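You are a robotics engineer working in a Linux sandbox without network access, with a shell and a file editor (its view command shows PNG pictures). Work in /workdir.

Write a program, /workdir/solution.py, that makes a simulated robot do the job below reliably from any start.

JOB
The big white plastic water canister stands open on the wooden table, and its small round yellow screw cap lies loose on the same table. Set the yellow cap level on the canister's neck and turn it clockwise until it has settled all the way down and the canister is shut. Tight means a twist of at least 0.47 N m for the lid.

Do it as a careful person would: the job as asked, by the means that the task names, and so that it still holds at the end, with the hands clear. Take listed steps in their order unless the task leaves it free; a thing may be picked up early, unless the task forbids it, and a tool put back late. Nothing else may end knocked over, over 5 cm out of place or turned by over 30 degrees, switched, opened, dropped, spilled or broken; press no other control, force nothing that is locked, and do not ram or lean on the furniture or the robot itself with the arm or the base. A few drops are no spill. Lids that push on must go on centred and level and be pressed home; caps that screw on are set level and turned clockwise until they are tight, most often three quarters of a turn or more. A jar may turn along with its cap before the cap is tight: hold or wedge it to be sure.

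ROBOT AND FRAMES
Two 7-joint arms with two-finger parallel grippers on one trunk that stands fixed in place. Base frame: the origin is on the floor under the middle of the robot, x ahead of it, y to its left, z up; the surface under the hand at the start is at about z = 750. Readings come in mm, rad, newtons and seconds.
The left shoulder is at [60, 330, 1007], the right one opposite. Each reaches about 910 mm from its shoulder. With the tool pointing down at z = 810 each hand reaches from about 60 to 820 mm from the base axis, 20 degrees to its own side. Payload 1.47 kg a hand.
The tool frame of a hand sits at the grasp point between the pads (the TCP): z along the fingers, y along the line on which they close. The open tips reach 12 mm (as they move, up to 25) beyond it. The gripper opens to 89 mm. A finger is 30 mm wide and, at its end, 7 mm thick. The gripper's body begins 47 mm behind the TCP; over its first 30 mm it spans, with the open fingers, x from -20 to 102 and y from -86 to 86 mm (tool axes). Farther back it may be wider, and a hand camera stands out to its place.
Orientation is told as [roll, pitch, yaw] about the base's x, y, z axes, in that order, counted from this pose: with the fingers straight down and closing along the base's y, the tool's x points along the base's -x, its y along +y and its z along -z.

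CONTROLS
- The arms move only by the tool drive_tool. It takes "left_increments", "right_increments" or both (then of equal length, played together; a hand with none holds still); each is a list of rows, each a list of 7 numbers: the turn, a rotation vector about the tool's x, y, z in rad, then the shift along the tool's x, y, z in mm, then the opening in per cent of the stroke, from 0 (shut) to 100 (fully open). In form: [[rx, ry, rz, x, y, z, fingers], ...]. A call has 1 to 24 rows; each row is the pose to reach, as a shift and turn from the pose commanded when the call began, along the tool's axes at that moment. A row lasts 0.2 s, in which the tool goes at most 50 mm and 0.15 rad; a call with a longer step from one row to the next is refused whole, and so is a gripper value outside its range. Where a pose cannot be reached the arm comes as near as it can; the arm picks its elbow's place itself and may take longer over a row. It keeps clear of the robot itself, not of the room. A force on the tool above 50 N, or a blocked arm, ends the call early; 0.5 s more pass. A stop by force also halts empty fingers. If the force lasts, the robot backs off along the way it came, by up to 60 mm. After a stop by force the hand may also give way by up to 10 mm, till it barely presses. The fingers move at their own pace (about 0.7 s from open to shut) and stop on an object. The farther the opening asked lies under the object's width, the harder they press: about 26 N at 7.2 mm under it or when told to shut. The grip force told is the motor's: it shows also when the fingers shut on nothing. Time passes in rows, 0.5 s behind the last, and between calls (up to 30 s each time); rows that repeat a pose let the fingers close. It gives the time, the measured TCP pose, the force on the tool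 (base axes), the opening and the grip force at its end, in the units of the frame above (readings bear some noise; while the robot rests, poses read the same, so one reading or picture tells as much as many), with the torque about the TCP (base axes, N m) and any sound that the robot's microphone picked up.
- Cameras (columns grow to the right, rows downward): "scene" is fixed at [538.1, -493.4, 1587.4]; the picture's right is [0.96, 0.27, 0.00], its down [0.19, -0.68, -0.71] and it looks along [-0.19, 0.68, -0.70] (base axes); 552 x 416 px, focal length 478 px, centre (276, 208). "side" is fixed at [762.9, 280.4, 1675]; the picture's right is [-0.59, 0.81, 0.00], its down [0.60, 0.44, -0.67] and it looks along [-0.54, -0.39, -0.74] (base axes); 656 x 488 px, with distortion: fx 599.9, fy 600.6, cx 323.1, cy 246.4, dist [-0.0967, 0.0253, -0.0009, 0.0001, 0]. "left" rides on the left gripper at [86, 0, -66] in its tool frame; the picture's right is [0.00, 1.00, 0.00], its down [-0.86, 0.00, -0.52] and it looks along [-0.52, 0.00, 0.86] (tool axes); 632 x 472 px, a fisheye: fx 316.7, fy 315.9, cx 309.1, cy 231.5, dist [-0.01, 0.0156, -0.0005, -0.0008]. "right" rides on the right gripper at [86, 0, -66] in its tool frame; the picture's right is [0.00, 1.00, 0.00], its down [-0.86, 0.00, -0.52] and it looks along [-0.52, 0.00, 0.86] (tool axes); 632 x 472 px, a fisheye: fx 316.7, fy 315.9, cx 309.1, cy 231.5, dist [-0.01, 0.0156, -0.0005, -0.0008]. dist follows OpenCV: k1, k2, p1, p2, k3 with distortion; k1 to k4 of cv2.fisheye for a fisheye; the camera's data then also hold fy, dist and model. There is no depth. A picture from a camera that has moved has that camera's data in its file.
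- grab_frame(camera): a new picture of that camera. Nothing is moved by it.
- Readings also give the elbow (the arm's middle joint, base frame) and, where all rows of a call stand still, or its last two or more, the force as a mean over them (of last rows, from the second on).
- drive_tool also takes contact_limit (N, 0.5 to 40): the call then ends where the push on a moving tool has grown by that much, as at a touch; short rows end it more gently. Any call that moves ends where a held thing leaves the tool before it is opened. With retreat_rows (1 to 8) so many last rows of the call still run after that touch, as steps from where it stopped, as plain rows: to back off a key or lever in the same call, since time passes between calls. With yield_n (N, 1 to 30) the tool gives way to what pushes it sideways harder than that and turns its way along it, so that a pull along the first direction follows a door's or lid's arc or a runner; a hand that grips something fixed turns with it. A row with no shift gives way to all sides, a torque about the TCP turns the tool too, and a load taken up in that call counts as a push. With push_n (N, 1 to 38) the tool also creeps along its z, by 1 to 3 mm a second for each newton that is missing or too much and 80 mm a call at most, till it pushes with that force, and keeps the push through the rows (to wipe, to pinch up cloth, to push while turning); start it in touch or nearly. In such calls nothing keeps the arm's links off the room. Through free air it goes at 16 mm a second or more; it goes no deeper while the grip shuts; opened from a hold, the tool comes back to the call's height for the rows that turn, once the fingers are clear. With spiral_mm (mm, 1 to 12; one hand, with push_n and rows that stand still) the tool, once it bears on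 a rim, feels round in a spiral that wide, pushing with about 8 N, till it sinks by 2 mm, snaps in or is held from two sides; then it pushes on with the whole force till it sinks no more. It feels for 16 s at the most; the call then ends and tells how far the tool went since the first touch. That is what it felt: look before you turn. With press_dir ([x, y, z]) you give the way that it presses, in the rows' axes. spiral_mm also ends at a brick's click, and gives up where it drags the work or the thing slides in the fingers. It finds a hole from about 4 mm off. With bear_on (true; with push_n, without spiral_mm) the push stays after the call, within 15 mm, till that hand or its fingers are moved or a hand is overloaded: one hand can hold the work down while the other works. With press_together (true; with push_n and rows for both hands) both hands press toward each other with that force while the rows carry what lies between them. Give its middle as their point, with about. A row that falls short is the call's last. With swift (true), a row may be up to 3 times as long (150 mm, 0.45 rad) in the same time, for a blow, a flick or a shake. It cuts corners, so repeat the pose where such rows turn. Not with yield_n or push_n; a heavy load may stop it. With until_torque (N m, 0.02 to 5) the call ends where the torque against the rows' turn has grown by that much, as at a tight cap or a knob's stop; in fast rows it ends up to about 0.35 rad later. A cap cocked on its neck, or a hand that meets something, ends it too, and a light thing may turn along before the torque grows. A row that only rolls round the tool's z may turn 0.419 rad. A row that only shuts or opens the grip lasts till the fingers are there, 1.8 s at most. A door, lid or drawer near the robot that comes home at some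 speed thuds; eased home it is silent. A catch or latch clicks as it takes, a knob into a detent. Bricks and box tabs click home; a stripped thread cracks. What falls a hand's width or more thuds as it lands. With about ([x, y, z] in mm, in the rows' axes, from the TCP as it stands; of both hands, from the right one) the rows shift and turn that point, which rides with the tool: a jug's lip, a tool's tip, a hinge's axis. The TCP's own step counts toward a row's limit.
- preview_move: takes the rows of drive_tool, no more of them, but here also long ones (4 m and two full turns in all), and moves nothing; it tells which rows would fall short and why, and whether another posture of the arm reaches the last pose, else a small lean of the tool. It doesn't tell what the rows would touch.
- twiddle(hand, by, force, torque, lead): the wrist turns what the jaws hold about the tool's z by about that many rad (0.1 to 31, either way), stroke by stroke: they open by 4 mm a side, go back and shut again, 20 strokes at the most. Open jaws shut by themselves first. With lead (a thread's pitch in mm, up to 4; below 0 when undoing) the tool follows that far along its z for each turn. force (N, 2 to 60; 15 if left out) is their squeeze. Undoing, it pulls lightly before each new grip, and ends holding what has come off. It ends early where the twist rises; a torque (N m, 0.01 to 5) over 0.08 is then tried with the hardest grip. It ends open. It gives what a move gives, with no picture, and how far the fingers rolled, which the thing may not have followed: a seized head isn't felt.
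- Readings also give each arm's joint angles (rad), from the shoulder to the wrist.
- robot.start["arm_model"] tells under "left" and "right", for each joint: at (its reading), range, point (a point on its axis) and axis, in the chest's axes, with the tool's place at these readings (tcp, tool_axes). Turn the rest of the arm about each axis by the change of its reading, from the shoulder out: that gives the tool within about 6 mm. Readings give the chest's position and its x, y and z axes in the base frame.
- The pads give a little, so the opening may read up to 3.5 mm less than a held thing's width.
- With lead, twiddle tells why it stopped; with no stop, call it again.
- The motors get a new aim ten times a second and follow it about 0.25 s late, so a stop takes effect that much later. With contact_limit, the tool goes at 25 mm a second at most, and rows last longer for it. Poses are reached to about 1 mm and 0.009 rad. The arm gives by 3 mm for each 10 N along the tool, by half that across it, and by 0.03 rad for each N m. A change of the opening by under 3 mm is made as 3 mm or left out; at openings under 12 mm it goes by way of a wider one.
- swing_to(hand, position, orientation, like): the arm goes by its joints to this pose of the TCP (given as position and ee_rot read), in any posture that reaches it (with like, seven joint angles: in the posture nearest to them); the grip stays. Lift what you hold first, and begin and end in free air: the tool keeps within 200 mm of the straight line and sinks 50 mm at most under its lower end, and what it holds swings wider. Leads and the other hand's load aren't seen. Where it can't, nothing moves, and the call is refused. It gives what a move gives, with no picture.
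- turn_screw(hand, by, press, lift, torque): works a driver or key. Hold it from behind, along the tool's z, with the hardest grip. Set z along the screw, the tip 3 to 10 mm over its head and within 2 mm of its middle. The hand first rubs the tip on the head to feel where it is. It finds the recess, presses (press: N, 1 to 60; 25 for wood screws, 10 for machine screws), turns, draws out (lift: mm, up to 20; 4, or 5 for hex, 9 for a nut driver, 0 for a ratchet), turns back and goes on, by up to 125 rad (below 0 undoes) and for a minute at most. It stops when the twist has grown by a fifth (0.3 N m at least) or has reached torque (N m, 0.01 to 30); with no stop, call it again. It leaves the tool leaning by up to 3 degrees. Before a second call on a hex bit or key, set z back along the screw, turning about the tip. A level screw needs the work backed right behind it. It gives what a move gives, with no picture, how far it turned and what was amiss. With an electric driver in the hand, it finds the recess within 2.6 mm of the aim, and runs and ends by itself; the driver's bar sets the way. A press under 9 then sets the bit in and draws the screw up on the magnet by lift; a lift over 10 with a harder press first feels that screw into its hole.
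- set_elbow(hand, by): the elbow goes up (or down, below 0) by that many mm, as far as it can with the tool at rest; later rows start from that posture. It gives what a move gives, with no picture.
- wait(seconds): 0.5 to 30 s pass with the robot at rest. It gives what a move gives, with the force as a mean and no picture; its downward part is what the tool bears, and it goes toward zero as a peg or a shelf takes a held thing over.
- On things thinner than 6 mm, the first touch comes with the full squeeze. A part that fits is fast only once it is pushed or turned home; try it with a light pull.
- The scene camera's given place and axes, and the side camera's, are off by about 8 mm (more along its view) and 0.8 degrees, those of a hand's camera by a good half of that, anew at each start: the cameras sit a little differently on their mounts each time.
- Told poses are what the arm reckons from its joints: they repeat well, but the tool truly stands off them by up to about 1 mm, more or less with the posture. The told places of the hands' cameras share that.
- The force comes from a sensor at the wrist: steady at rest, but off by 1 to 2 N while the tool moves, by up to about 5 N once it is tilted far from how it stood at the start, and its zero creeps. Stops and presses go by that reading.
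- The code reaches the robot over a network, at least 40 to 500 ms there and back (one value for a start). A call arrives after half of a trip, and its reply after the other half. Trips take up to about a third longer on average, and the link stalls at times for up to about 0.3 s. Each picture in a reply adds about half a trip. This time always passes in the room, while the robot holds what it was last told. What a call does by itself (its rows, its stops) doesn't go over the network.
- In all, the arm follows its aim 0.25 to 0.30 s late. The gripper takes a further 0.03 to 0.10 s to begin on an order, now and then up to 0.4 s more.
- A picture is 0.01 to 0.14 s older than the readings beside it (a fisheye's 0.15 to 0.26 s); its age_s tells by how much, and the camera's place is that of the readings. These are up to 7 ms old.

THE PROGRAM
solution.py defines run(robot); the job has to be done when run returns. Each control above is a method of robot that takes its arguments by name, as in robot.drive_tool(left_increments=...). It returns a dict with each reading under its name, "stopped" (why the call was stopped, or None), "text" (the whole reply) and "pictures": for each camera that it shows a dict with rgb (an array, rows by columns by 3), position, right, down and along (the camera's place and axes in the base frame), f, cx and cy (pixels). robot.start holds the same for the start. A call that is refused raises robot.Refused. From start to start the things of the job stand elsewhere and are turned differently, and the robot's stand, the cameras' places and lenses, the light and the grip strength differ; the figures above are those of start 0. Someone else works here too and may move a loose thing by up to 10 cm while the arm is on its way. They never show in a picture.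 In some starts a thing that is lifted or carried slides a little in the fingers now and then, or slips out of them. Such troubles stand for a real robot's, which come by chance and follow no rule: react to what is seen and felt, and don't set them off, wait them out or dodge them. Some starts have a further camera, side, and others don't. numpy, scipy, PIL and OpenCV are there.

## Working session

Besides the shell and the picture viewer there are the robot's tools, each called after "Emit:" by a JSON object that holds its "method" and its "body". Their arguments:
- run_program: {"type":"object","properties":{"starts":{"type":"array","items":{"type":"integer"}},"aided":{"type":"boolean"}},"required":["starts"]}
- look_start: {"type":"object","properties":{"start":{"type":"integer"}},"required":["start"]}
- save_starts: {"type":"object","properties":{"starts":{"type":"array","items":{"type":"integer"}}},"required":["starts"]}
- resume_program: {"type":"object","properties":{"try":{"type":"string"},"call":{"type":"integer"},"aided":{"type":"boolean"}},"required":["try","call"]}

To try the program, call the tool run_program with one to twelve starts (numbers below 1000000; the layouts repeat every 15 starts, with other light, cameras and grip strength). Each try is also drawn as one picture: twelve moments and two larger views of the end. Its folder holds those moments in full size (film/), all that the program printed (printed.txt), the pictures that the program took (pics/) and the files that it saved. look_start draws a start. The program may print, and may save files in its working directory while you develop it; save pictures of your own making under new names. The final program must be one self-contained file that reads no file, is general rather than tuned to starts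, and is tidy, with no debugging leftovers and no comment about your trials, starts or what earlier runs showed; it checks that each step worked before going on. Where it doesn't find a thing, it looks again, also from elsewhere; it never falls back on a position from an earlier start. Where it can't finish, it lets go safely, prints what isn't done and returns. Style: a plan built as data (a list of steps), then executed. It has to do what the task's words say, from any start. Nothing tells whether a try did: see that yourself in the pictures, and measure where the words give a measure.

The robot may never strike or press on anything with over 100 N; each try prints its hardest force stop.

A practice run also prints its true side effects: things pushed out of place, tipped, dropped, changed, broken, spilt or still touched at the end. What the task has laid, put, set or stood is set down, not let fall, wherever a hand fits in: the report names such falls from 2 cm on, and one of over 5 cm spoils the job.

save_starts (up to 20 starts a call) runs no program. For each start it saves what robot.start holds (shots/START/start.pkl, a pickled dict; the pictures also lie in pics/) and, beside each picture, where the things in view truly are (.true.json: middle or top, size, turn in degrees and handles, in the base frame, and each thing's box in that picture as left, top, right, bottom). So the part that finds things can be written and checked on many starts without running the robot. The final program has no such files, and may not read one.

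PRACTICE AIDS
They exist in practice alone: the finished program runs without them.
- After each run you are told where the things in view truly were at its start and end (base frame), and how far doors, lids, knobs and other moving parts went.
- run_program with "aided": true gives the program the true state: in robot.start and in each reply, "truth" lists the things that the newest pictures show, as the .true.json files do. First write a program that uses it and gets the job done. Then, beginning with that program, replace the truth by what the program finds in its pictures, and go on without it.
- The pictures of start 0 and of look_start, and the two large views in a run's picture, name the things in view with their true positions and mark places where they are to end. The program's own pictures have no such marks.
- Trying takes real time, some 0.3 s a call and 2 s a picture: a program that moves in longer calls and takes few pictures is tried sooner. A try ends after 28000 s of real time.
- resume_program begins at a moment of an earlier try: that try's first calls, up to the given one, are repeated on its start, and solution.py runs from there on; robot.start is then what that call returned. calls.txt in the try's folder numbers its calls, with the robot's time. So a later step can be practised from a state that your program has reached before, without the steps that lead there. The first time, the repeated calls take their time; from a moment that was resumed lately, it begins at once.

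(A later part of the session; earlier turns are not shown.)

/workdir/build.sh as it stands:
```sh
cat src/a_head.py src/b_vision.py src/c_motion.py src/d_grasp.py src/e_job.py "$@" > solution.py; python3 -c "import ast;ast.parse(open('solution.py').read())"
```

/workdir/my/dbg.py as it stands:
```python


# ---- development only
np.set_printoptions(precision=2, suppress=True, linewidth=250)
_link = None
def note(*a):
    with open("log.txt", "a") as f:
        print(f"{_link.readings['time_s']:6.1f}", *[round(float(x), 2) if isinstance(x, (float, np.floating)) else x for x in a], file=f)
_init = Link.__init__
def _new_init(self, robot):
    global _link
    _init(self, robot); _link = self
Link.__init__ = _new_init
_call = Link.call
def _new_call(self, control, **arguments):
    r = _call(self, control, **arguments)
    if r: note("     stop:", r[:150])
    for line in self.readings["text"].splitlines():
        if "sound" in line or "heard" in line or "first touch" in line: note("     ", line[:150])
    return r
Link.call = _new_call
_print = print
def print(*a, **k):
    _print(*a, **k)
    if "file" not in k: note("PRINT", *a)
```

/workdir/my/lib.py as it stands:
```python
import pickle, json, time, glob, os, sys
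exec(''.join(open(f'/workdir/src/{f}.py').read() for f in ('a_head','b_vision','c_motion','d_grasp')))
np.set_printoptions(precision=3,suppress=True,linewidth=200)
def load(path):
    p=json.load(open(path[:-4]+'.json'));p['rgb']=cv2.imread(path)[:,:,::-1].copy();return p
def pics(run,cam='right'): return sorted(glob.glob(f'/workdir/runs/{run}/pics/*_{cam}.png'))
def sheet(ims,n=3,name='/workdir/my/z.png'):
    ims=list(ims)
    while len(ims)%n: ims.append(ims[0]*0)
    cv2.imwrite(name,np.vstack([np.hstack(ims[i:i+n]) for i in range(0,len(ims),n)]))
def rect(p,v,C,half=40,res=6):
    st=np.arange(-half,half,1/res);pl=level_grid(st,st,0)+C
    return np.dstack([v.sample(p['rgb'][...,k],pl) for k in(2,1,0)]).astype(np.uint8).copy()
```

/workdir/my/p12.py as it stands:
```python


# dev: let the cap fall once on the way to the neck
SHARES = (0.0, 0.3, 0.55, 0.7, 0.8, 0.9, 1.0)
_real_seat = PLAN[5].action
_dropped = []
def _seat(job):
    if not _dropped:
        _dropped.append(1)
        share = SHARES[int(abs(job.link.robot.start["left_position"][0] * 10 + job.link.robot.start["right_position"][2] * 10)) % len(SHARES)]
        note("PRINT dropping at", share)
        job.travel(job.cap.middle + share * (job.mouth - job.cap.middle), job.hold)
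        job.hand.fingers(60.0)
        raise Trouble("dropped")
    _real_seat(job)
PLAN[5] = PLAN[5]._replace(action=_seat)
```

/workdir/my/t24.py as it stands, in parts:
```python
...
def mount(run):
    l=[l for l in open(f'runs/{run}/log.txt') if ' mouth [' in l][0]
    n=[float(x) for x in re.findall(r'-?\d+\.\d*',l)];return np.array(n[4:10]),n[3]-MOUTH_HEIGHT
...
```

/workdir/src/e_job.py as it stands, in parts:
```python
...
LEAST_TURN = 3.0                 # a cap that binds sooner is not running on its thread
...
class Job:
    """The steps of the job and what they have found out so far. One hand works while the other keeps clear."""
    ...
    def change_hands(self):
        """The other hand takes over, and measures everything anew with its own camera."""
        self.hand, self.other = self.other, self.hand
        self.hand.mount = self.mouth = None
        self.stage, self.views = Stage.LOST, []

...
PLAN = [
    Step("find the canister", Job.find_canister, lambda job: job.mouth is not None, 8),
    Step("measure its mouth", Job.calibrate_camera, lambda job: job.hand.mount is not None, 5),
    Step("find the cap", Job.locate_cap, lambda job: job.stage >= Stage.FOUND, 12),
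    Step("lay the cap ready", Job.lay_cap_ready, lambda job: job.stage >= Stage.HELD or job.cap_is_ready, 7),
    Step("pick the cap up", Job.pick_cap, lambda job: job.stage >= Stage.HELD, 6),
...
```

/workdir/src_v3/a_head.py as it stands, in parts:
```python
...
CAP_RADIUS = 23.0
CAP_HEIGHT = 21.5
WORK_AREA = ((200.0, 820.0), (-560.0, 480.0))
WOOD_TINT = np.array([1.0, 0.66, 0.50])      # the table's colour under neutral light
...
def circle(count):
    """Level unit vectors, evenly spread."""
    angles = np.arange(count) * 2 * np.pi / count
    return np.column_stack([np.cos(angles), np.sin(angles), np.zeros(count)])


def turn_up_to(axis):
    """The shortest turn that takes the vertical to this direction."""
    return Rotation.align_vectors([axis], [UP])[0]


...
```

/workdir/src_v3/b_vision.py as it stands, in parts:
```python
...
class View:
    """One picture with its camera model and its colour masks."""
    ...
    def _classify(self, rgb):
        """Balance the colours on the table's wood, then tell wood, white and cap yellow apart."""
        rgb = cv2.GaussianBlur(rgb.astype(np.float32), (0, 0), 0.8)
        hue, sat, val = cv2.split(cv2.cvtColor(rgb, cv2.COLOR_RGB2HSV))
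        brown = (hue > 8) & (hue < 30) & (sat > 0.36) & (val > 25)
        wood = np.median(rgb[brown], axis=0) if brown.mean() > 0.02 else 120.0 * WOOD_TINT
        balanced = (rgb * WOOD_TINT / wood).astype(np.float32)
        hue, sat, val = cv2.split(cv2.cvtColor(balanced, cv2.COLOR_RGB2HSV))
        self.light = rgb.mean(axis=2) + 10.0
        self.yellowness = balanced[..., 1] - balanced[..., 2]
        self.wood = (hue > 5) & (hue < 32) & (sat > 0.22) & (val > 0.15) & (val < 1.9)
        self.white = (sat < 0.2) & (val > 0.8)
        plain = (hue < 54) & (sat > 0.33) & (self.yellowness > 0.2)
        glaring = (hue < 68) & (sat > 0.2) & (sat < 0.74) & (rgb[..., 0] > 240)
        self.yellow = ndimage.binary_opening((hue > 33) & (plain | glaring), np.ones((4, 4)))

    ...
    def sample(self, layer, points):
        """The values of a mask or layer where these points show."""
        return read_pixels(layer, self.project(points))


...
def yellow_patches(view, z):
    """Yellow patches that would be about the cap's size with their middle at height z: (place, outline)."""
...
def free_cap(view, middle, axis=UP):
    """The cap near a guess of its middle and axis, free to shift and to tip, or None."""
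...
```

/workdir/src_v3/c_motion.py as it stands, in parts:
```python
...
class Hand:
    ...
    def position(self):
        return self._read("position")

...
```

Emit:
{"method": "run_program", "body": {"starts": [60,61,62,63,64,65,66,67,68,69]}}

```text
start 60: the program ran to its end; ended at 280 s after 111 calls; force stops 0; side effects: none; picture: runs/036_start60/film.png
truly, at the start (base frame, mm): deionised water jug middle [493.0, 84.0, 884.0], turned 61.0 degrees
truly, at the end (base frame, mm): deionised water jug middle [493.0, 84.0, 884.0], turned 61.0 degrees; lid middle [493.0, 84.0, 1011.0], turned 131.0 degrees
truly, parts that move: small spray bottle trigger turns from 0 (shut) to 20 (open) degrees: -0 at the start, -0 to -0 on the way, -0 at the end
Could not set the cap on the neck: dropped.
The cap is on the canister and tight.

start 61: the program ran to its end; ended at 157 s after 71 calls; force stops 0; side effects: none; picture: runs/036_start61/film.png
truly, at the start (base frame, mm): deionised water jug middle [498.0, 49.0, 884.0], turned -94.0 degrees
truly, at the end (base frame, mm): deionised water jug middle [498.0, 49.0, 884.0], turned -95.0 degrees; lid middle [498.0, 49.0, 1011.0], turned -56.0 degrees
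Could not set the cap on the neck: dropped.
The cap is on the canister and tight.

start 62: the program ran to its end; ended at 160 s after 71 calls; force stops 0; side effects: none; picture: runs/036_start62/film.png
truly, at the start (base frame, mm): deionised water jug middle [514.0, 57.0, 884.0], turned -106.0 degrees
truly, at the end (base frame, mm): deionised water jug middle [514.0, 57.0, 884.0], turned -106.0 degrees; lid middle [514.0, 57.0, 1011.0], turned -56.0 degrees
Could not set the cap on the neck: dropped.
The cap is on the canister and tight.

start 63: the program ran to its end; ended at 303 s after 117 calls; force stops 0; side effects: none; picture: runs/036_start63/film.png
truly, at the start (base frame, mm): deionised water jug middle [496.0, 87.0, 884.0], turned 34.0 degrees
truly, at the end (base frame, mm): deionised water jug middle [496.0, 87.0, 884.0], turned 34.0 degrees; lid middle [496.0, 87.0, 1011.0], turned -104.0 degrees
truly, parts that move: small spray bottle trigger turns from 0 (shut) to 20 (open) degrees: -0 at the start, -0 to -0 on the way, -0 at the end
Could not set the cap on the neck: dropped.
The cap is on the canister and tight.

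start 64: the program ran to its end; ended at 150 s after 76 calls; force stops 0; side effects: none; picture: runs/036_start64/film.png
truly, at the start (base frame, mm): deionised water jug middle [510.0, 83.0, 884.0], turned 16.0 degrees
truly, at the end (base frame, mm): deionised water jug middle [510.0, 84.0, 884.0], turned 14.0 degrees; lid middle [510.0, 84.0, 1011.0], turned 106.0 degrees
Could not set the cap on the neck: dropped.
Could not find the cap: the cap is not in sight.
The cap is on the canister and tight.

start 65: the program ran to its end; ended at 295 s after 114 calls; force stops 0; side effects: none; picture: runs/036_start65/film.png
truly, at the start (base frame, mm): deionised water jug middle [456.0, 142.0, 884.0], turned -180.0 degrees; lid middle [460.0, 30.0, 761.0], turned -90.0 degrees
truly, at the end (base frame, mm): deionised water jug middle [456.0, 142.0, 884.0], turned 179.0 degrees; lid middle [456.0, 142.0, 1011.0], turned 29.0 degrees; small spray bottle trigger middle [475.0, -515.0, 930.0], turned to -0.0 degrees (shut 0.0, open 20.0)
truly, parts that move: small spray bottle trigger turns from 0 (shut) to 20 (open) degrees: -0 at the start, -0 to -0 on the way, -0 at the end
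Could not set the cap on the neck: dropped.
The cap is on the canister and tight.

start 66: the program ran to its end; ended at 204 s after 85 calls; force stops 0; side effects: none; picture: runs/036_start66/film.png
truly, at the start (base frame, mm): deionised water jug middle [462.0, 130.0, 884.0], turned -92.0 degrees; lid middle [460.0, -70.0, 761.0], turned -90.0 degrees; shoe stacker middle [591.0, -295.0, 824.0], turned -92.0 degrees
truly, at the end (base frame, mm): deionised water jug middle [462.0, 130.0, 884.0], turned -92.0 degrees; lid middle [462.0, 130.0, 1011.0], turned 28.0 degrees; small spray bottle trigger middle [475.0, -615.0, 930.0], turned to -0.0 degrees (shut 0.0, open 20.0)
truly, parts that move: small spray bottle trigger turns from 0 (shut) to 20 (open) degrees: -0 at the start, -0 to -0 on the way, -0 at the end
Could not pick the cap up: the right hand was stopped: stopped in row 11 (right hand): the held thing left the tool; the commanded pose is now the measured one.
Could not set the cap on the neck: dropped.
The cap is on the canister and tight.

start 67: the program ran to its end; ended at 283 s after 118 calls; force stops 0; side effects: none; picture: runs/036_start67/film.png
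truly, at the start (base frame, mm): deionised water jug middle [512.0, 95.0, 884.0], turned 143.0 degrees
truly, at the end (base frame, mm): deionised water jug middle [512.0, 95.0, 884.0], turned 143.0 degrees; lid middle [512.0, 95.0, 1011.0], turned 22.0 degrees
Could not set the cap on the neck: dropped.
The cap is on the canister and tight.

start 68: the program ran to its end; ended at 162 s after 108 calls; force stops 0; side effects: none; picture: runs/036_start68/film.png
truly, at the start (base frame, mm): deionised water jug middle [548.0, 56.0, 884.0], turned -94.0 degrees
truly, at the end (base frame, mm): deionised water jug middle [548.0, 56.0, 884.0], turned -94.0 degrees
Could not set the cap on the neck: dropped.
Could not find the cap: the cap is not in sight.
Could not find the cap: the cap is not in sight.
Could not find the cap: the cap is not in sight.
Could not find the cap: the cap is not in sight.
Could not find the cap: the cap is not in sight.
Could not find the cap: the cap is not in sight.
Could not find the cap: the cap is not in sight.
Could not find the cap: the cap is not in sight.
Could not find the cap: the cap is not in sight.
Could not find the cap: the cap is not in sight.
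Could not find the cap: the cap is not in sight.
Not done: find the cap, lay the cap ready, pick the cap up, set the cap on the neck, screw the cap down, tighten the cap, check it and take the hand away.

start 69: the program ran to its end; ended at 106 s after 73 calls; force stops 0; side effects: none; picture: runs/036_start69/film.png
truly, at the start (base frame, mm): deionised water jug middle [562.0, 38.0, 884.0], turned -81.0 degrees
truly, at the end (base frame, mm): deionised water jug middle [562.0, 38.0, 884.0], turned -81.0 degrees
Could not set the cap on the neck: dropped.
Could not find the cap: the cap is not in sight.
Could not find the cap: the cap is not in sight.
Could not find the cap: the cap is not in sight.
Could not find the cap: the cap is not in sight.
Could not find the cap: the cap is not in sight.
Could not find the cap: the cap is not in sight.
Could not find the cap: the cap is not in sight.
Could not find the cap: the cap is not in sight.
Could not find the cap: the cap is not in sight.
Could not find the cap: the cap is not in sight.
Could not find the cap: the cap is not in sight.
Not done: find the cap, lay the cap ready, pick the cap up, set the cap on the neck, screw the cap down, tighten the cap, check it and take the hand away.
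```

```bash
cd /workdir && python3 my/anom.py 036 | sed 's/Could not find the cap: the cap is not in sight.//g' | cut -c1-420; ls runs/036_start68/pics | head -40 | tr '\n' ' '; ls runs/036_start68/film; cat my/t20.py
```

```text
60 52s dropping at 0.55; thud; 57s Could not set the cap on the neck: dropped.; cap@553,-237; axis[-0.0, -0.0, -1.0]; tip[2.7, 0.66, -0.87, -1.61, 402.26, -87.15, 1.6]; cap@407,-86; axis[-0.59, 0.81, 0.0]; tip[1.65, 0.35, -0.87, -0.29, 376.26, -176.87, -1.6]; cap@378,-175; tw 0.61/0.65x5
61 57s dropping at 0.3; thud; 60s Could not set the cap on the neck: dropped.; cap@470,-80; hand(4,19,3deg); tw 0.67/0.73x6
62 57s dropping at 0.3; thud; 62s Could not set the cap on the neck: dropped.; cap@514,-101; spiral[1.5, -0.6, -15.7] 6s; tw 0.62/0.71x6
63 54s dropping at 0.9; thud; 59s Could not set the cap on the neck: dropped.; cap@566,-233; axis[-0.0, -0.0, -1.0]; tip[2.7, 0.66, -0.87, -1.61, 413.9, -262.21, -1.6]; cap@420,-260; axis[0.17, -0.98, -0.0]; tip[1.5, -0.87, 0.65, 0.0, 388.68, -258.57, -1.6]; cap@391,-261; tw 0.68/0.73x6
64 56s dropping at 1.0; 62s Could not set the cap on the neck: dropped.; overhead None; 73s ; on neck; tw 0.66/0.74x7
65 52s dropping at 0.7; thud; 62s Could not set the cap on the neck: dropped.; cap@443,4; axis[-0.0, -0.0, -1.0]; tip[0.45, -0.87, 0.66, 1.61, 382.48, -27.13, 1.6]; cap@379,-25; axis[0.69, -0.72, -0.0]; tip[-1.5, 0.66, -0.84, 0.0, 347.31, -54.83, -1.6]; cap@348,-53; tw 0.73/0.76x7
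66 thud; 58s Could not pick the cap up: row 11: the held thing left the tool; cap@460,-75; 93s dropping at 0.3; thud; 98s Could not set the cap on the neck: dropped.; cap@469,-5; hand(2,22,6deg); tw 0.65/0.71x6
67 50s dropping at 0.55; thud; 53s Could not set the cap on the neck: dropped.; cap@494,-3; axis[-0.0, -0.0, -1.0]; tip[0.45, -0.87, 0.66, 1.61, 405.03, -63.2, 1.6]; cap@406,-59; axis[0.64, -0.77, -0.0]; tip[-1.5, 0.66, -0.87, -0.01, 376.63, -89.44, 1.6]; cap@379,-90; tw 0.64/0.68x6
68 51s dropping at 0.7; 56s Could not set the cap on the neck: dropped.; overhead None; 64s ; overhead None; overhead None; 74s ; overhead None; overhead None; 83s ; overhead None; 91s ; overhead None; 98s ; overhead None; overhead None; 108s ; overhead None; overhead None; 117s ; overhead None; 125s ; overhead None; 132s ; overhead None; overhead None; overhead None; 148s ; overhead None; overhead None; 156s ; 162s 
69 52s dropping at 0.9; thud; 57s Could not set the cap on the neck: dropped.; 63s ; 67s ; 71s ; 74s ; 78s ; 82s ; 86s ; 90s ; 93s ; 97s ; 100s ; 106s Not done: find the cap, lay the cap ready, pick the cap up, set the cap on the neck, screw the cap down, tight
000_left.json 000_left.png 000_right.json 000_right.png 000_scene.json 000_scene.png 000_side.json 000_side.png 004_right.json 004_right.png 006_right.json 006_right.png 009_right.json 009_right.png 012_right.json 012_right.png 016_right.json 016_right.png 020_right.json 020_right.png 025_right.json 025_right.png 027_right.json 027_right.png 037_right.json 037_right.png 038_left.json 038_left.png 040_right.json 040_right.png 044_right.json 044_right.png 045_left.json 045_left.png 047_right.json 047_right.png 050_right.json 050_right.png 053_right.json 053_right.png 00_0s.png
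01_13s.png
02_25s.png
03_43s.png
04_54s.png
05_69s.png
06_88s.png
07_102s.png
08_117s.png
09_131s.png
10_148s.png
11_162s.png
exec(open('my/lib.py').read())
import sys
n=int(sys.argv[1]);ims=[cv2.imread(f) for f in sys.argv[2:]]
w=min(632,1300//n)
sheet([cv2.resize(i,(w,w*472//632),interpolation=cv2.INTER_AREA) for i in ims],min(n,len(ims)))
```

```bash
cd /workdir && python3 my/t20.py 2 runs/036_start68/film/11_162s.png runs/036_start68/pics/040_right.png $(ls runs/036_start69/film/11*) $(ls runs/036_start69/pics/*_right.png | sed -n 11p)
```

```text
(no output)
```

View /workdir/my/z.png

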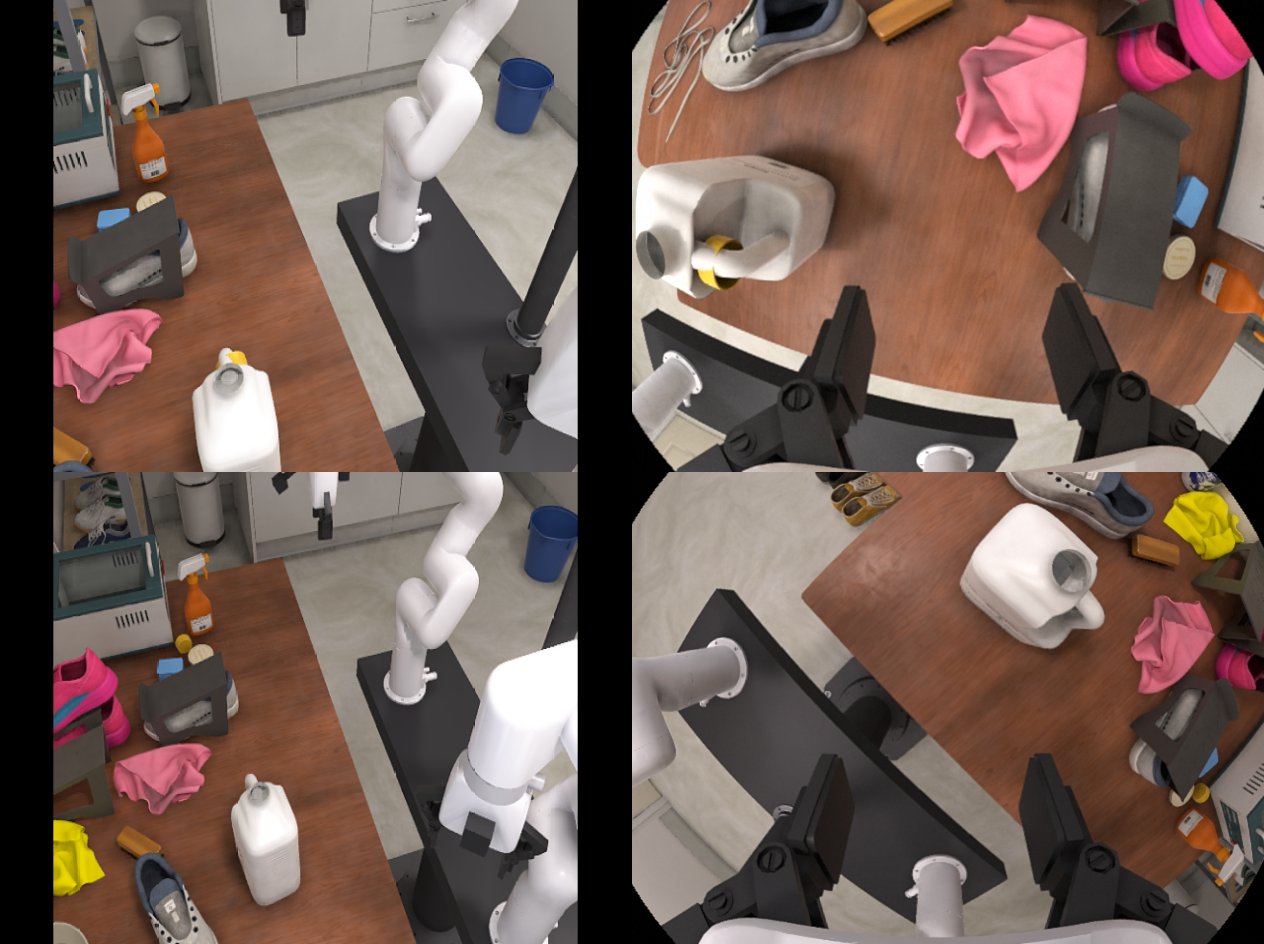

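```bash
cd /workdir && cat my/lib.py | head -30; cat > my/t29.py <<'EOF'
exec(open('my/lib.py').read())
import glob,json
from PIL import Image
for f in sorted(glob.glob('runs/036_start69/pics/*_right.png'))[9:16]:
    d=json.load(open(f[:-4]+'.json')); d['rgb']=np.array(Image.open(f).convert('RGB'))
    v=View(d)
    print(f[-13:], v.position.round(), [p.round() for p,_ in yellow_patches(v,761)])
EOF
python3 my/t29.py; grep -n "" runs/036_start69/calls.txt | sed -n 28,42p | cut -c1-100
```

```text
import pickle, json, time, glob, os, sys
exec(''.join(open(f'/workdir/src/{f}.py').read() for f in ('a_head','b_vision','c_motion','d_grasp')))
np.set_printoptions(precision=3,suppress=True,linewidth=200)
def load(path):
    p=json.load(open(path[:-4]+'.json'));p['rgb']=cv2.imread(path)[:,:,::-1].copy();return p
def pics(run,cam='right'): return sorted(glob.glob(f'/workdir/runs/{run}/pics/*_{cam}.png'))
def sheet(ims,n=3,name='/workdir/my/z.png'):
    ims=list(ims)
    while len(ims)%n: ims.append(ims[0]*0)
    cv2.imwrite(name,np.vstack([np.hstack(ims[i:i+n]) for i in range(0,len(ims),n)]))
def rect(p,v,C,half=40,res=6):
    st=np.arange(-half,half,1/res);pl=level_grid(st,st,0)+C
    return np.dstack([v.sample(p['rgb'][...,k],pl) for k in(2,1,0)]).astype(np.uint8).copy()
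038_right.png [ 432. -120. 1292.] [array([ 694., -945.,  761.]), array([ 684., -643.,  761.])]
042_right.png [ 431.   81. 1291.] [array([ 682., -648.,  761.])]
047_right.png [ 621. -149. 1292.] [array([ 680., -644.,  761.])]
051_right.png [ 482. -329. 1292.] [array([ 621., -956.,  761.]), array([ 673., -855.,  761.]), array([ 685., -640.,  761.])]
056_right.png [ 431. -119. 1292.] [array([ 692., -945.,  761.]), array([ 683., -644.,  761.])]
060_right.png [ 431.   80. 1291.] [array([ 682., -647.,  761.])]
065_right.png [ 622. -149. 1294.] [array([ 680., -644.,  761.])]
28:28 63.2 s drive_tool
29:29 63.3 s grab_frame
30:30 63.5 s grab_frame
31:31 64.3 s drive_tool
32:32 66.8 s drive_tool
33:33 66.9 s grab_frame
34:34 67.0 s grab_frame
35:35 67.9 s drive_tool
36:36 70.7 s drive_tool
37:37 70.8 s grab_frame
38:38 71.0 s grab_frame
39:39 71.8 s drive_tool
40:40 74.5 s drive_tool
41:41 74.5 s grab_frame
42:42 74.7 s grab_frame
```

```bash
cd /workdir && sed -i 's/WORK_AREA = ((200.0, 820.0), (-560.0, 480.0))/WORK_AREA = ((200.0, 820.0), (-700.0, 480.0))/' src/a_head.py && cat my/t27.py && time python3 my/t27.py | tail -15; sh build.sh my/dbg.py my/p12.py
```

```text
exec(open('my/t24.py').read().split("if __name__")[0])
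old={}
exec(''.join(open(f'/workdir/src_v2/{f}.py').read() for f in ('a_head','b_vision')),old)
m,tz=mount('027_start6')
P=pics('027_start6')
t=time.time();v=View(load(P[-2]),m);c=lying_cap(v,np.array([467,-81,761.]),160,tz);print('overhead side',c,time.time()-t)
for f in P[-6:-2]+P[-1:]+pics('028_start6')[-9:-7]:
    v=View(load(f),m);k=free_cap(v,c.middle,c.axis);print(f[-14:],k and (k.middle,k.axis,closed_end(v,k),round(k.axis@(v.position-k.middle)/np.linalg.norm(v.position-k.middle),2)))
P=pics('028_start6');v=View(load(P[-1]),m);c=lying_cap(v,np.array([467,-81,761.]),160,tz);print('overhead down',c,closed_end(v,c))
for f in P[-5:-1]:
    v=View(load(f),m);k=free_cap(v,c.middle,c.axis);print(f[-14:],k and (k.middle,k.axis,closed_end(v,k)))
D=[]
for d in sorted(glob.glob('runs/029_start*')+glob.glob('runs/030_start*')):
    run=d[5:];m,tz=mount(run);P=pics(run)
    l=[l for l in open(d+'/log.txt') if 'overhead' in l and 'None' not in l][0];n=[float(x) for x in re.findall(r'-?\d+\.\d*',l)];C=np.array(n[4:7])
    v=View(load(P[6]),m);c=lying_cap(v,C,160,tz)
    if c is None or c.axis[2]<1: print(run,'overhead',c)
    for f in P[7:]:
        p=load(f);v=View(p,m);tool=v.told_axes@np.array([[0,1,0],[-.857,0,-.515],[-.515,0,.857]]);g=v.told_position+tool@np.array([-86,0,66+16.5])
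        if g[2]<900: g=C
        elif g[2]>1045 and f==P[-1]: g[2]=1011
        a=old['free_cap'](old['View'](p,m),g,tool[:,1]);b=free_cap(v,g)
        if (a is None)!=(b is None): print(run,f[-14:],a,b)
        elif a: D.append(np.r_[tool.T@(b.middle-a.middle),np.degrees(b.axis-a.axis)@tool[:,:2],closed_end(v,b)[2]])
D=np.array(D);print(len(D),D.mean(0),D.std(0),np.abs(D).max(0),D[:,-1].min())
overhead side CapSighting(middle=array([470.565, -82.139, 774.   ]), axis=array([-0.829, -0.559,  0.   ])) 0.06309008598327637
/040_right.png (array([469.71 , -82.555, 775.24 ]), array([-0.834, -0.551, -0.021]), array([0.834, 0.551, 0.021]), np.float64(-0.53))
/043_right.png (array([469.741, -84.2  , 772.12 ]), array([-0.857, -0.513,  0.048]), array([-0.857, -0.513,  0.048]), np.float64(0.07))
/047_right.png (array([469.464, -83.04 , 773.482]), array([-0.826, -0.562,  0.049]), array([-0.826, -0.562,  0.049]), np.float64(0.06))
/051_right.png (array([467.906, -83.622, 775.681]), array([-0.842, -0.539, -0.006]), array([-0.842, -0.539, -0.006]), np.float64(0.44))
/060_right.png (array([469.928, -83.139, 771.274]), array([-0.844, -0.535,  0.015]), array([-0.844, -0.535,  0.015]), np.float64(0.09))
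/064_right.png (array([470.099, -82.404, 771.385]), array([-0.84 , -0.542,  0.012]), array([-0.84 , -0.542,  0.012]), np.float64(0.1))
/067_right.png (array([469.66 , -83.085, 773.247]), array([-0.843, -0.538,  0.005]), array([ 0.843,  0.538, -0.005]), np.float64(0.13))
overhead down CapSighting(middle=array([469.172, -79.365, 761.75 ]), axis=array([0., 0., 1.])) [-0. -0. -1.]
/080_right.png (array([470.147, -78.853, 765.501]), array([0.008, 0.005, 1.   ]), array([-0.008, -0.005, -1.   ]))
/083_right.png (array([468.321, -79.264, 765.452]), array([ 0.018, -0.049,  0.999]), array([-0.018,  0.049, -0.999]))
/087_right.png (array([469.81 , -81.155, 765.413]), array([-0.011,  0.039,  0.999]), array([ 0.011, -0.039, -0.999]))
/089_right.png (array([470.033, -80.922, 763.922]), array([-0.014,  0.039,  0.999]), array([ 0.014, -0.039, -0.999]))
192 [ 0.001 -0.021  0.001  0.008 -0.416  0.989] [0.115 0.056 0.157 0.438 0.829 0.144] [1.102 0.494 1.564 2.393 3.141 1.   ] -0.9996129521186848
real	0m27.429s
user	0m26.651s
sys	0m1.398s
```

Emit:
{"method": "run_program", "body": {"starts": [69]}}

```text
start 69: the program ran to its end; ended at 104 s after 72 calls; force stops 0; side effects: water can/cap on the floor; picture: runs/037_start69/film.png
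truly, at the start (base frame, mm): deionised water jug middle [562.0, 38.0, 884.0], turned -81.0 degrees
truly, at the end (base frame, mm): deionised water jug middle [562.0, 38.0, 884.0], turned -81.0 degrees
Could not set the cap on the neck: dropped.
Could not find the cap: the cap is not in sight.
Could not find the cap: the cap is not in sight.
Could not find the cap: the cap is not in sight.
Could not find the cap: the cap is not in sight.
Could not find the cap: the cap is not in sight.
Could not find the cap: the cap is not in sight.
Could not find the cap: the cap is not in sight.
Could not find the cap: the cap is not in sight.
Could not find the cap: the cap is not in sight.
Could not find the cap: the cap is not in sight.
Could not find the cap: the cap is not in sight.
Not done: find the cap, lay the cap ready, pick the cap up, set the cap on the neck, screw the cap down, tighten the cap, check it and take the hand away.
```

```bash
cd /workdir && cut -c1-200 runs/037_start69/log.txt | sed 's/array//g;s/np.float64//g;s/  */ /g' | grep -v "far view\|mouth\|fallen\|force on the tool\|shut 4" | head -30
```

```text
 29.2 overhead [ 562.47 -168.24 761.72] (([ 561.54, -169.79, 761.72]), ([0., 0., 1.]))
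 29.2 grasp ((0.7500000000000004), 0.0, ([ 0. , 0. , 16.45]))
 42.1 cap seen (([ 560.56, -169.45, 762.21]), ([-0.02, -0.01, 1. ]))
 42.1 axis [0. 0. 1.] [-0.02 -0.01 1. ]
 45.8 cap seen (([ 559.9 , -170.23, 761.19]), ([-0., -0., 1.]))
 50.7 PRINT dropping at 0.9
 55.8 heard: thud
 55.8 PRINT Could not set the cap on the neck: dropped.
 61.8 heard: thud, thud
 61.8 PRINT Could not find the cap: the cap is not in sight.
 65.4 PRINT Could not find the cap: the cap is not in sight.
 69.4 PRINT Could not find the cap: the cap is not in sight.
 73.1 PRINT Could not find the cap: the cap is not in sight.
 76.7 PRINT Could not find the cap: the cap is not in sight.
 80.2 PRINT Could not find the cap: the cap is not in sight.
 84.4 PRINT Could not find the cap: the cap is not in sight.
 88.1 PRINT Could not find the cap: the cap is not in sight.
 91.7 PRINT Could not find the cap: the cap is not in sight.
 95.2 PRINT Could not find the cap: the cap is not in sight.
 99.2 PRINT Could not find the cap: the cap is not in sight.
 104.3 PRINT Not done: find the cap, lay the cap ready, pick the cap up, set the cap on the neck, screw the cap down, tighten the cap, check it and take the hand away.
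```

```bash
cd /workdir && cat > my/t30.py <<'EOF'
exec(open('my/t24.py').read().split("if __name__")[0])
def ratio(view, cap):
    facing = cap.axis * np.sign(cap.axis @ (view.position - cap.middle))
    spokes = turn_up_to(facing).apply(circle(24))[:, None] * (CAP_RADIUS - np.arange(0.0, 9.1, 0.5))[:, None]
    light = view.sample(view.light, cap.middle + facing * CAP_HEIGHT / 2 + spokes)
    rim, wall = light[:, :6].max(axis=1), light[:, 6:].min(axis=1)
    return np.median(wall / rim)
R=[]
for d in sorted(sum([glob.glob(f'runs/0{n}_start*') for n in (23,24,25,26,29,30,34)],[])):
    run=d[5:];m,tz=mount(run);P=pics(run)
    l=[l for l in open(d+'/log.txt') if 'overhead' in l and 'None' not in l][0];n=[float(x) for x in re.findall(r'-?\d+\.\d*',l)];C=np.array(n[4:7])
    r=[]
    for f in P[6:10]:
        v=View(load(f),m)
        if v.position[2]>1000: continue
        c=free_cap(v,C)
        r.append(round(ratio(v,c),2) if c else -1)
    R.append((r[0],run,r))
R.sort();print(R[:10]);print([r[0] for r in R])
for run,idx in (('036_start60',0),('036_start63',0),('036_start65',0),('036_start67',0),('034_start134',0)):
    m,tz=mount(run)
    l=[l for l in open('runs/'+run+'/log.txt') if 'overhead' in l and 'None' not in l][1];n=[float(x) for x in re.findall(r'-?\d+\.\d*',l)];C=np.array(n[4:7])
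    r=[]
    for f in pics(run)[9:]:
        v=View(load(f),m)
        if v.position[2]>1000: continue
        c=free_cap(v,C); r.append(round(ratio(v,c),2) if c else -1)
        if len(r)==3: break
    print(run,r)
EOF
python3 my/t30.py | sed 's/np.float32//g;s/np.float64//g'
```

```text
[((0.91), '029_start101', [(0.91), (0.93)]), ((0.91), '029_start102', [(0.91), (0.94)]), ((0.91), '030_start117', [(0.91), (0.93)]), ((0.92), '025_start72', [(0.92), (0.92), (0.92)]), ((0.92), '026_start86', [(0.92), (0.96), (0.93)]), ((0.92), '034_start132', [(0.92), (0.94)]), ((0.93), '024_start71', [(0.93), (0.94), (0.93)]), ((0.93), '026_start88', [(0.93), (0.93), (0.91)]), ((0.94), '025_start73', [(0.94), (0.94), (0.94)]), ((0.94), '026_start84', [(0.94), (0.97), (0.97)])]
[(0.91), (0.91), (0.91), (0.92), (0.92), (0.92), (0.93), (0.93), (0.94), (0.94), (0.94), (0.94), (0.94), (0.94), (0.94), (0.94), (0.94), (0.94), (0.95), (0.95), (0.95), (0.95), (0.95), (0.95), (0.95), (0.95), (0.95), (0.95), (0.95), (0.95), (0.95), (0.95), (0.95), (0.96), (0.96), (0.96), (0.96), (0.96), (0.96), (0.96), (0.96), (0.96), (0.96), (0.96), (0.96), (0.96), (0.96), (0.96), (0.96), (0.96), (0.96), (0.96), (0.96), (0.96), (0.96), (0.96), (0.96), (0.97), (0.97), (0.97), (0.97), (0.97), (0.97), (0.97), (0.97), (0.97), (0.97), (0.97), (0.97), (0.97), (0.97), (0.98), (0.98)]
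036_start60 [(0.7), (0.7), (0.85)]
036_start63 [(0.67), (0.64), (0.95)]
036_start65 [(0.44), (0.39), (0.45)]
036_start67 [(0.67), (0.4), (0.42)]
034_start134 [(0.45), (0.45), (0.8)]
```

```bash
cd /workdir && cat > my/p13.py <<'EOF'


# dev: provoke rare paths
_run13 = run
def run(robot):
    global LEAST_TURN
    x = robot.start["right_position"][2]
    kind = KINDS[int(x * 10 + robot.start["left_position"][0] * 10) % len(KINDS)] if FORCE is None else FORCE
    note0 = lambda *a: note("PRINT", *a)
    once = []
    def wrap_step(i, before=None, after=None):
        real = PLAN[i].action
        def action(job):
            first = i not in once; once.append(i)
            if first and before: before(job)
            try: real(job)
            finally:
                if first and after: after(job)
        PLAN[i] = PLAN[i]._replace(action=action)
    if kind == "swap": wrap_step(0, before=lambda job: job.change_hands())
    if kind == "relay":
        real = Job.reaches_mouth
        Job.reaches_mouth = lambda self, hand: hand.side == "left" and real(self, hand)
    if kind == "moved":
        def shift_cap(job): job.cap.middle[:2] += [-40, -50]
        def shift_mouth(job): job.mouth[:2] += [-50, -60]
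        wrap_step(2, after=shift_cap); wrap_step(5, before=shift_mouth)
    if kind == "bind":
        def a(job): globals().update(LEAST_TURN=5.0)
        def b(job): globals().update(LEAST_TURN=3.0)
        wrap_step(6, a, b)
    if kind == "giveup": PLAN[5] = PLAN[5]._replace(tries=0)
    wrap_step(1, before=lambda job: note0("kind", kind))
    _run13(robot)
KINDS = ("swap", "relay", "moved", "bind", "giveup")
FORCE = None
EOF
sh build.sh my/dbg.py my/p13.py; python3 - <<'EOF'
import pickle,glob
K=("swap", "relay", "moved", "bind", "giveup")
for f in sorted(glob.glob('/workdir/shots/*/start.pkl'),key=lambda s:int(s.split('/')[3])):
    s=pickle.load(open(f,'rb')); print(f.split('/')[3],K[int(s["right_position"][2]*10+s["left_position"][0]*10)%5],end='; ')
EOF
```

```text
0 bind; 1 moved; 2 swap; 3 moved; 4 giveup; 5 moved; 6 relay; 7 moved; 8 bind; 9 moved; 10 bind; 11 swap; 12 swap; 13 moved; 14 relay; 
```

Emit:
{"method": "run_program", "body": {"starts": [0,1,2,4,6,9,11,14]}}

```text
start 0: the program ran to its end; ended at 132 s after 65 calls; force stops 0; side effects: none; picture: runs/038_start0/film.png
truly, at the start (base frame, mm): deionised water jug middle [493.0, 84.0, 884.0], turned 61.0 degrees
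truly, at the end (base frame, mm): deionised water jug middle [493.0, 84.0, 884.0], turned 61.0 degrees; lid middle [493.0, 84.0, 1011.0], turned 128.0 degrees
Could not screw the cap down: the cap binds too early.
The cap is on the canister and tight.

start 1: the program ran to its end; ended at 155 s after 72 calls; force stops 0; side effects: none; picture: runs/038_start1/film.png
truly, at the start (base frame, mm): deionised water jug middle [498.0, 49.0, 884.0], turned -94.0 degrees
truly, at the end (base frame, mm): deionised water jug middle [498.0, 49.0, 884.0], turned -94.0 degrees; lid middle [498.0, 49.0, 1011.0], turned 73.0 degrees
Could not pick the cap up: the right hand was stopped: stopped in row 3 (right hand): the force on the tool changed by as much as was asked; the commanded pose now lies on the row's line, as far along as the tool got.
Could not set the cap on the neck: the mouth is no longer where it was seen.
The cap is on the canister and tight.

start 2: the program ran to its end; ended at 114 s after 57 calls; force stops 0; side effects: none; picture: runs/038_start2/film.png
truly, at the start (base frame, mm): deionised water jug middle [514.0, 57.0, 884.0], turned -106.0 degrees
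truly, at the end (base frame, mm): deionised water jug middle [515.0, 57.0, 884.0], turned -106.0 degrees; lid middle [515.0, 57.0, 1011.0], turned -75.0 degrees
The cap is on the canister and tight.

start 4: the program ran to its end; ended at 77 s after 29 calls; force stops 0; side effects: none; picture: runs/038_start4/film.png
truly, at the start (base frame, mm): deionised water jug middle [510.0, 83.0, 884.0], turned 16.0 degrees
truly, at the end (base frame, mm): deionised water jug middle [510.0, 83.0, 884.0], turned 16.0 degrees
Not done: set the cap on the neck, screw the cap down, tighten the cap, check it and take the hand away.

start 6: the program ran to its end; ended at 204 s after 89 calls; force stops 0; side effects: none; picture: runs/038_start6/film.png
truly, at the start (base frame, mm): deionised water jug middle [462.0, 130.0, 884.0], turned -92.0 degrees
truly, at the end (base frame, mm): deionised water jug middle [462.0, 130.0, 884.0], turned -92.0 degrees; lid middle [462.0, 130.0, 1011.0], turned 20.0 degrees; small spray bottle trigger middle [475.0, -615.0, 930.0], turned to -0.0 degrees (shut 0.0, open 20.0)
truly, parts that move: small spray bottle trigger turns from 0 (shut) to 20 (open) degrees: -0 at the start, -0 to -0 on the way, -0 at the end
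The cap is on the canister and tight.

start 9: the program ran to its end; ended at 157 s after 75 calls; force stops 0; side effects: none; picture: runs/038_start9/film.png
truly, at the start (base frame, mm): deionised water jug middle [562.0, 38.0, 884.0], turned -81.0 degrees
truly, at the end (base frame, mm): deionised water jug middle [562.0, 38.0, 884.0], turned -81.0 degrees
Could not pick the cap up: the fingers shut to 0 mm, which is not the cap's width.
Could not set the cap on the neck: the mouth is no longer where it was seen.
The cap is on the canister and tight.

start 11: the program ran to its end; ended at 120 s after 60 calls; force stops 0; side effects: none; picture: runs/038_start11/film.png
truly, at the start (base frame, mm): deionised water jug middle [506.0, 68.0, 884.0], turned -91.0 degrees
truly, at the end (base frame, mm): deionised water jug middle [508.0, 68.0, 884.0], turned -93.0 degrees; lid middle [508.0, 68.0, 1011.0], turned -146.0 degrees
The cap is on the canister and tight.

start 14: the program ran to its end; ended at 139 s after 63 calls; force stops 0; side effects: none; picture: runs/038_start14/film.png
truly, at the start (base frame, mm): deionised water jug middle [497.0, 108.0, 884.0], turned -58.0 degrees
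truly, at the end (base frame, mm): deionised water jug middle [497.0, 108.0, 884.0], turned -58.0 degrees
Could not find the canister: the canister's open mouth is not in sight.
Could not find the canister: the canister's open mouth is not in sight.
Could not find the canister: the canister's open mouth is not in sight.
Could not find the canister: the canister's open mouth is not in sight.
Could not find the canister: the canister's open mouth is not in sight.
Could not find the canister: the canister's open mouth is not in sight.
Could not find the canister: the canister's open mouth is not in sight.
Not done: find the canister, measure its mouth, find the cap, lay the cap ready, pick the cap up, set the cap on the neck, screw the cap down, tighten the cap, check it and take the hand away.
```

```bash
cd /workdir && python3 my/anom.py 038 | cut -c1-700
```

```text
0 8s kind bind; 86s Could not screw the cap down: the cap binds too early.; tw 0.61/0.63x5
1 8s kind moved; 51s Could not pick the cap up: row 3: the force on the tool changed by as much as was asked; 88s Could not set the cap on the neck: the mouth is no longer where it was seen.; hand(-2,6,-2deg); tw 0.61/0.67x5
2 11s kind swap; hand(4,19,2deg); tw 0.68/0.72x6
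4 8s kind giveup; 77s Not done: set the cap on the neck, screw the cap down, tighten the cap, check it and take the hand away.
6 7s kind relay; tip[0.0, 0.0, 0.0, 0.0, 369.53, -69.93, -1.6]; cap@368,-69; tw 0.63/0.67x5
9 8s kind moved; 52s Could not pick the cap up: the fingers shut to 0 mm, which is not the cap's width.; 91s Could not set the cap on the neck: the mouth is no longer where it was seen.; tw 0.63/0.72x5
11 11s kind swap; tw 0.66/0.74x7
14 8s kind relay; tip[0.0, 0.0, 0.0, 0.0, 389.99, -30.19, 1.6]; 105s Could not find the canister: the canister's open mouth is not in sight.; 109s Could not find the canister: the canister's open mouth is not in sight.; 114s Could not find the canister: the canister's open mouth is not in sight.; 119s Could not find the canister: the canister's open mouth is not in sight.; 124s Could not find the canister: the canister's open mouth is not in sight.; 128s Could not find the canister: the canister's open mouth is not in sight.; 133s Could not find the canister: the canister's open mouth is not in sight.; 139s Not done: find the canister, measure its mouth, find the cap, lay the cap ready, pick
```

```bash
cd /workdir && ls runs/038_start14/pics/*.png | tail -16 | xargs -n1 basename | tr '\n' ' '; grep "far view" runs/038_start14/log.txt; python3 my/t20.py 2 $(ls runs/038_start14/pics/*.png | tail -16 | head -4)
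```

```text
031_right.png 033_right.png 048_left.png 049_right.png 052_left.png 053_right.png 057_left.png 058_right.png 062_left.png 063_right.png 066_left.png 067_right.png 071_left.png 072_right.png 076_left.png 077_right.png    7.8 far view [ 510.   120.  1005.7] [ 495.84  110.28 1005.7 ]
```

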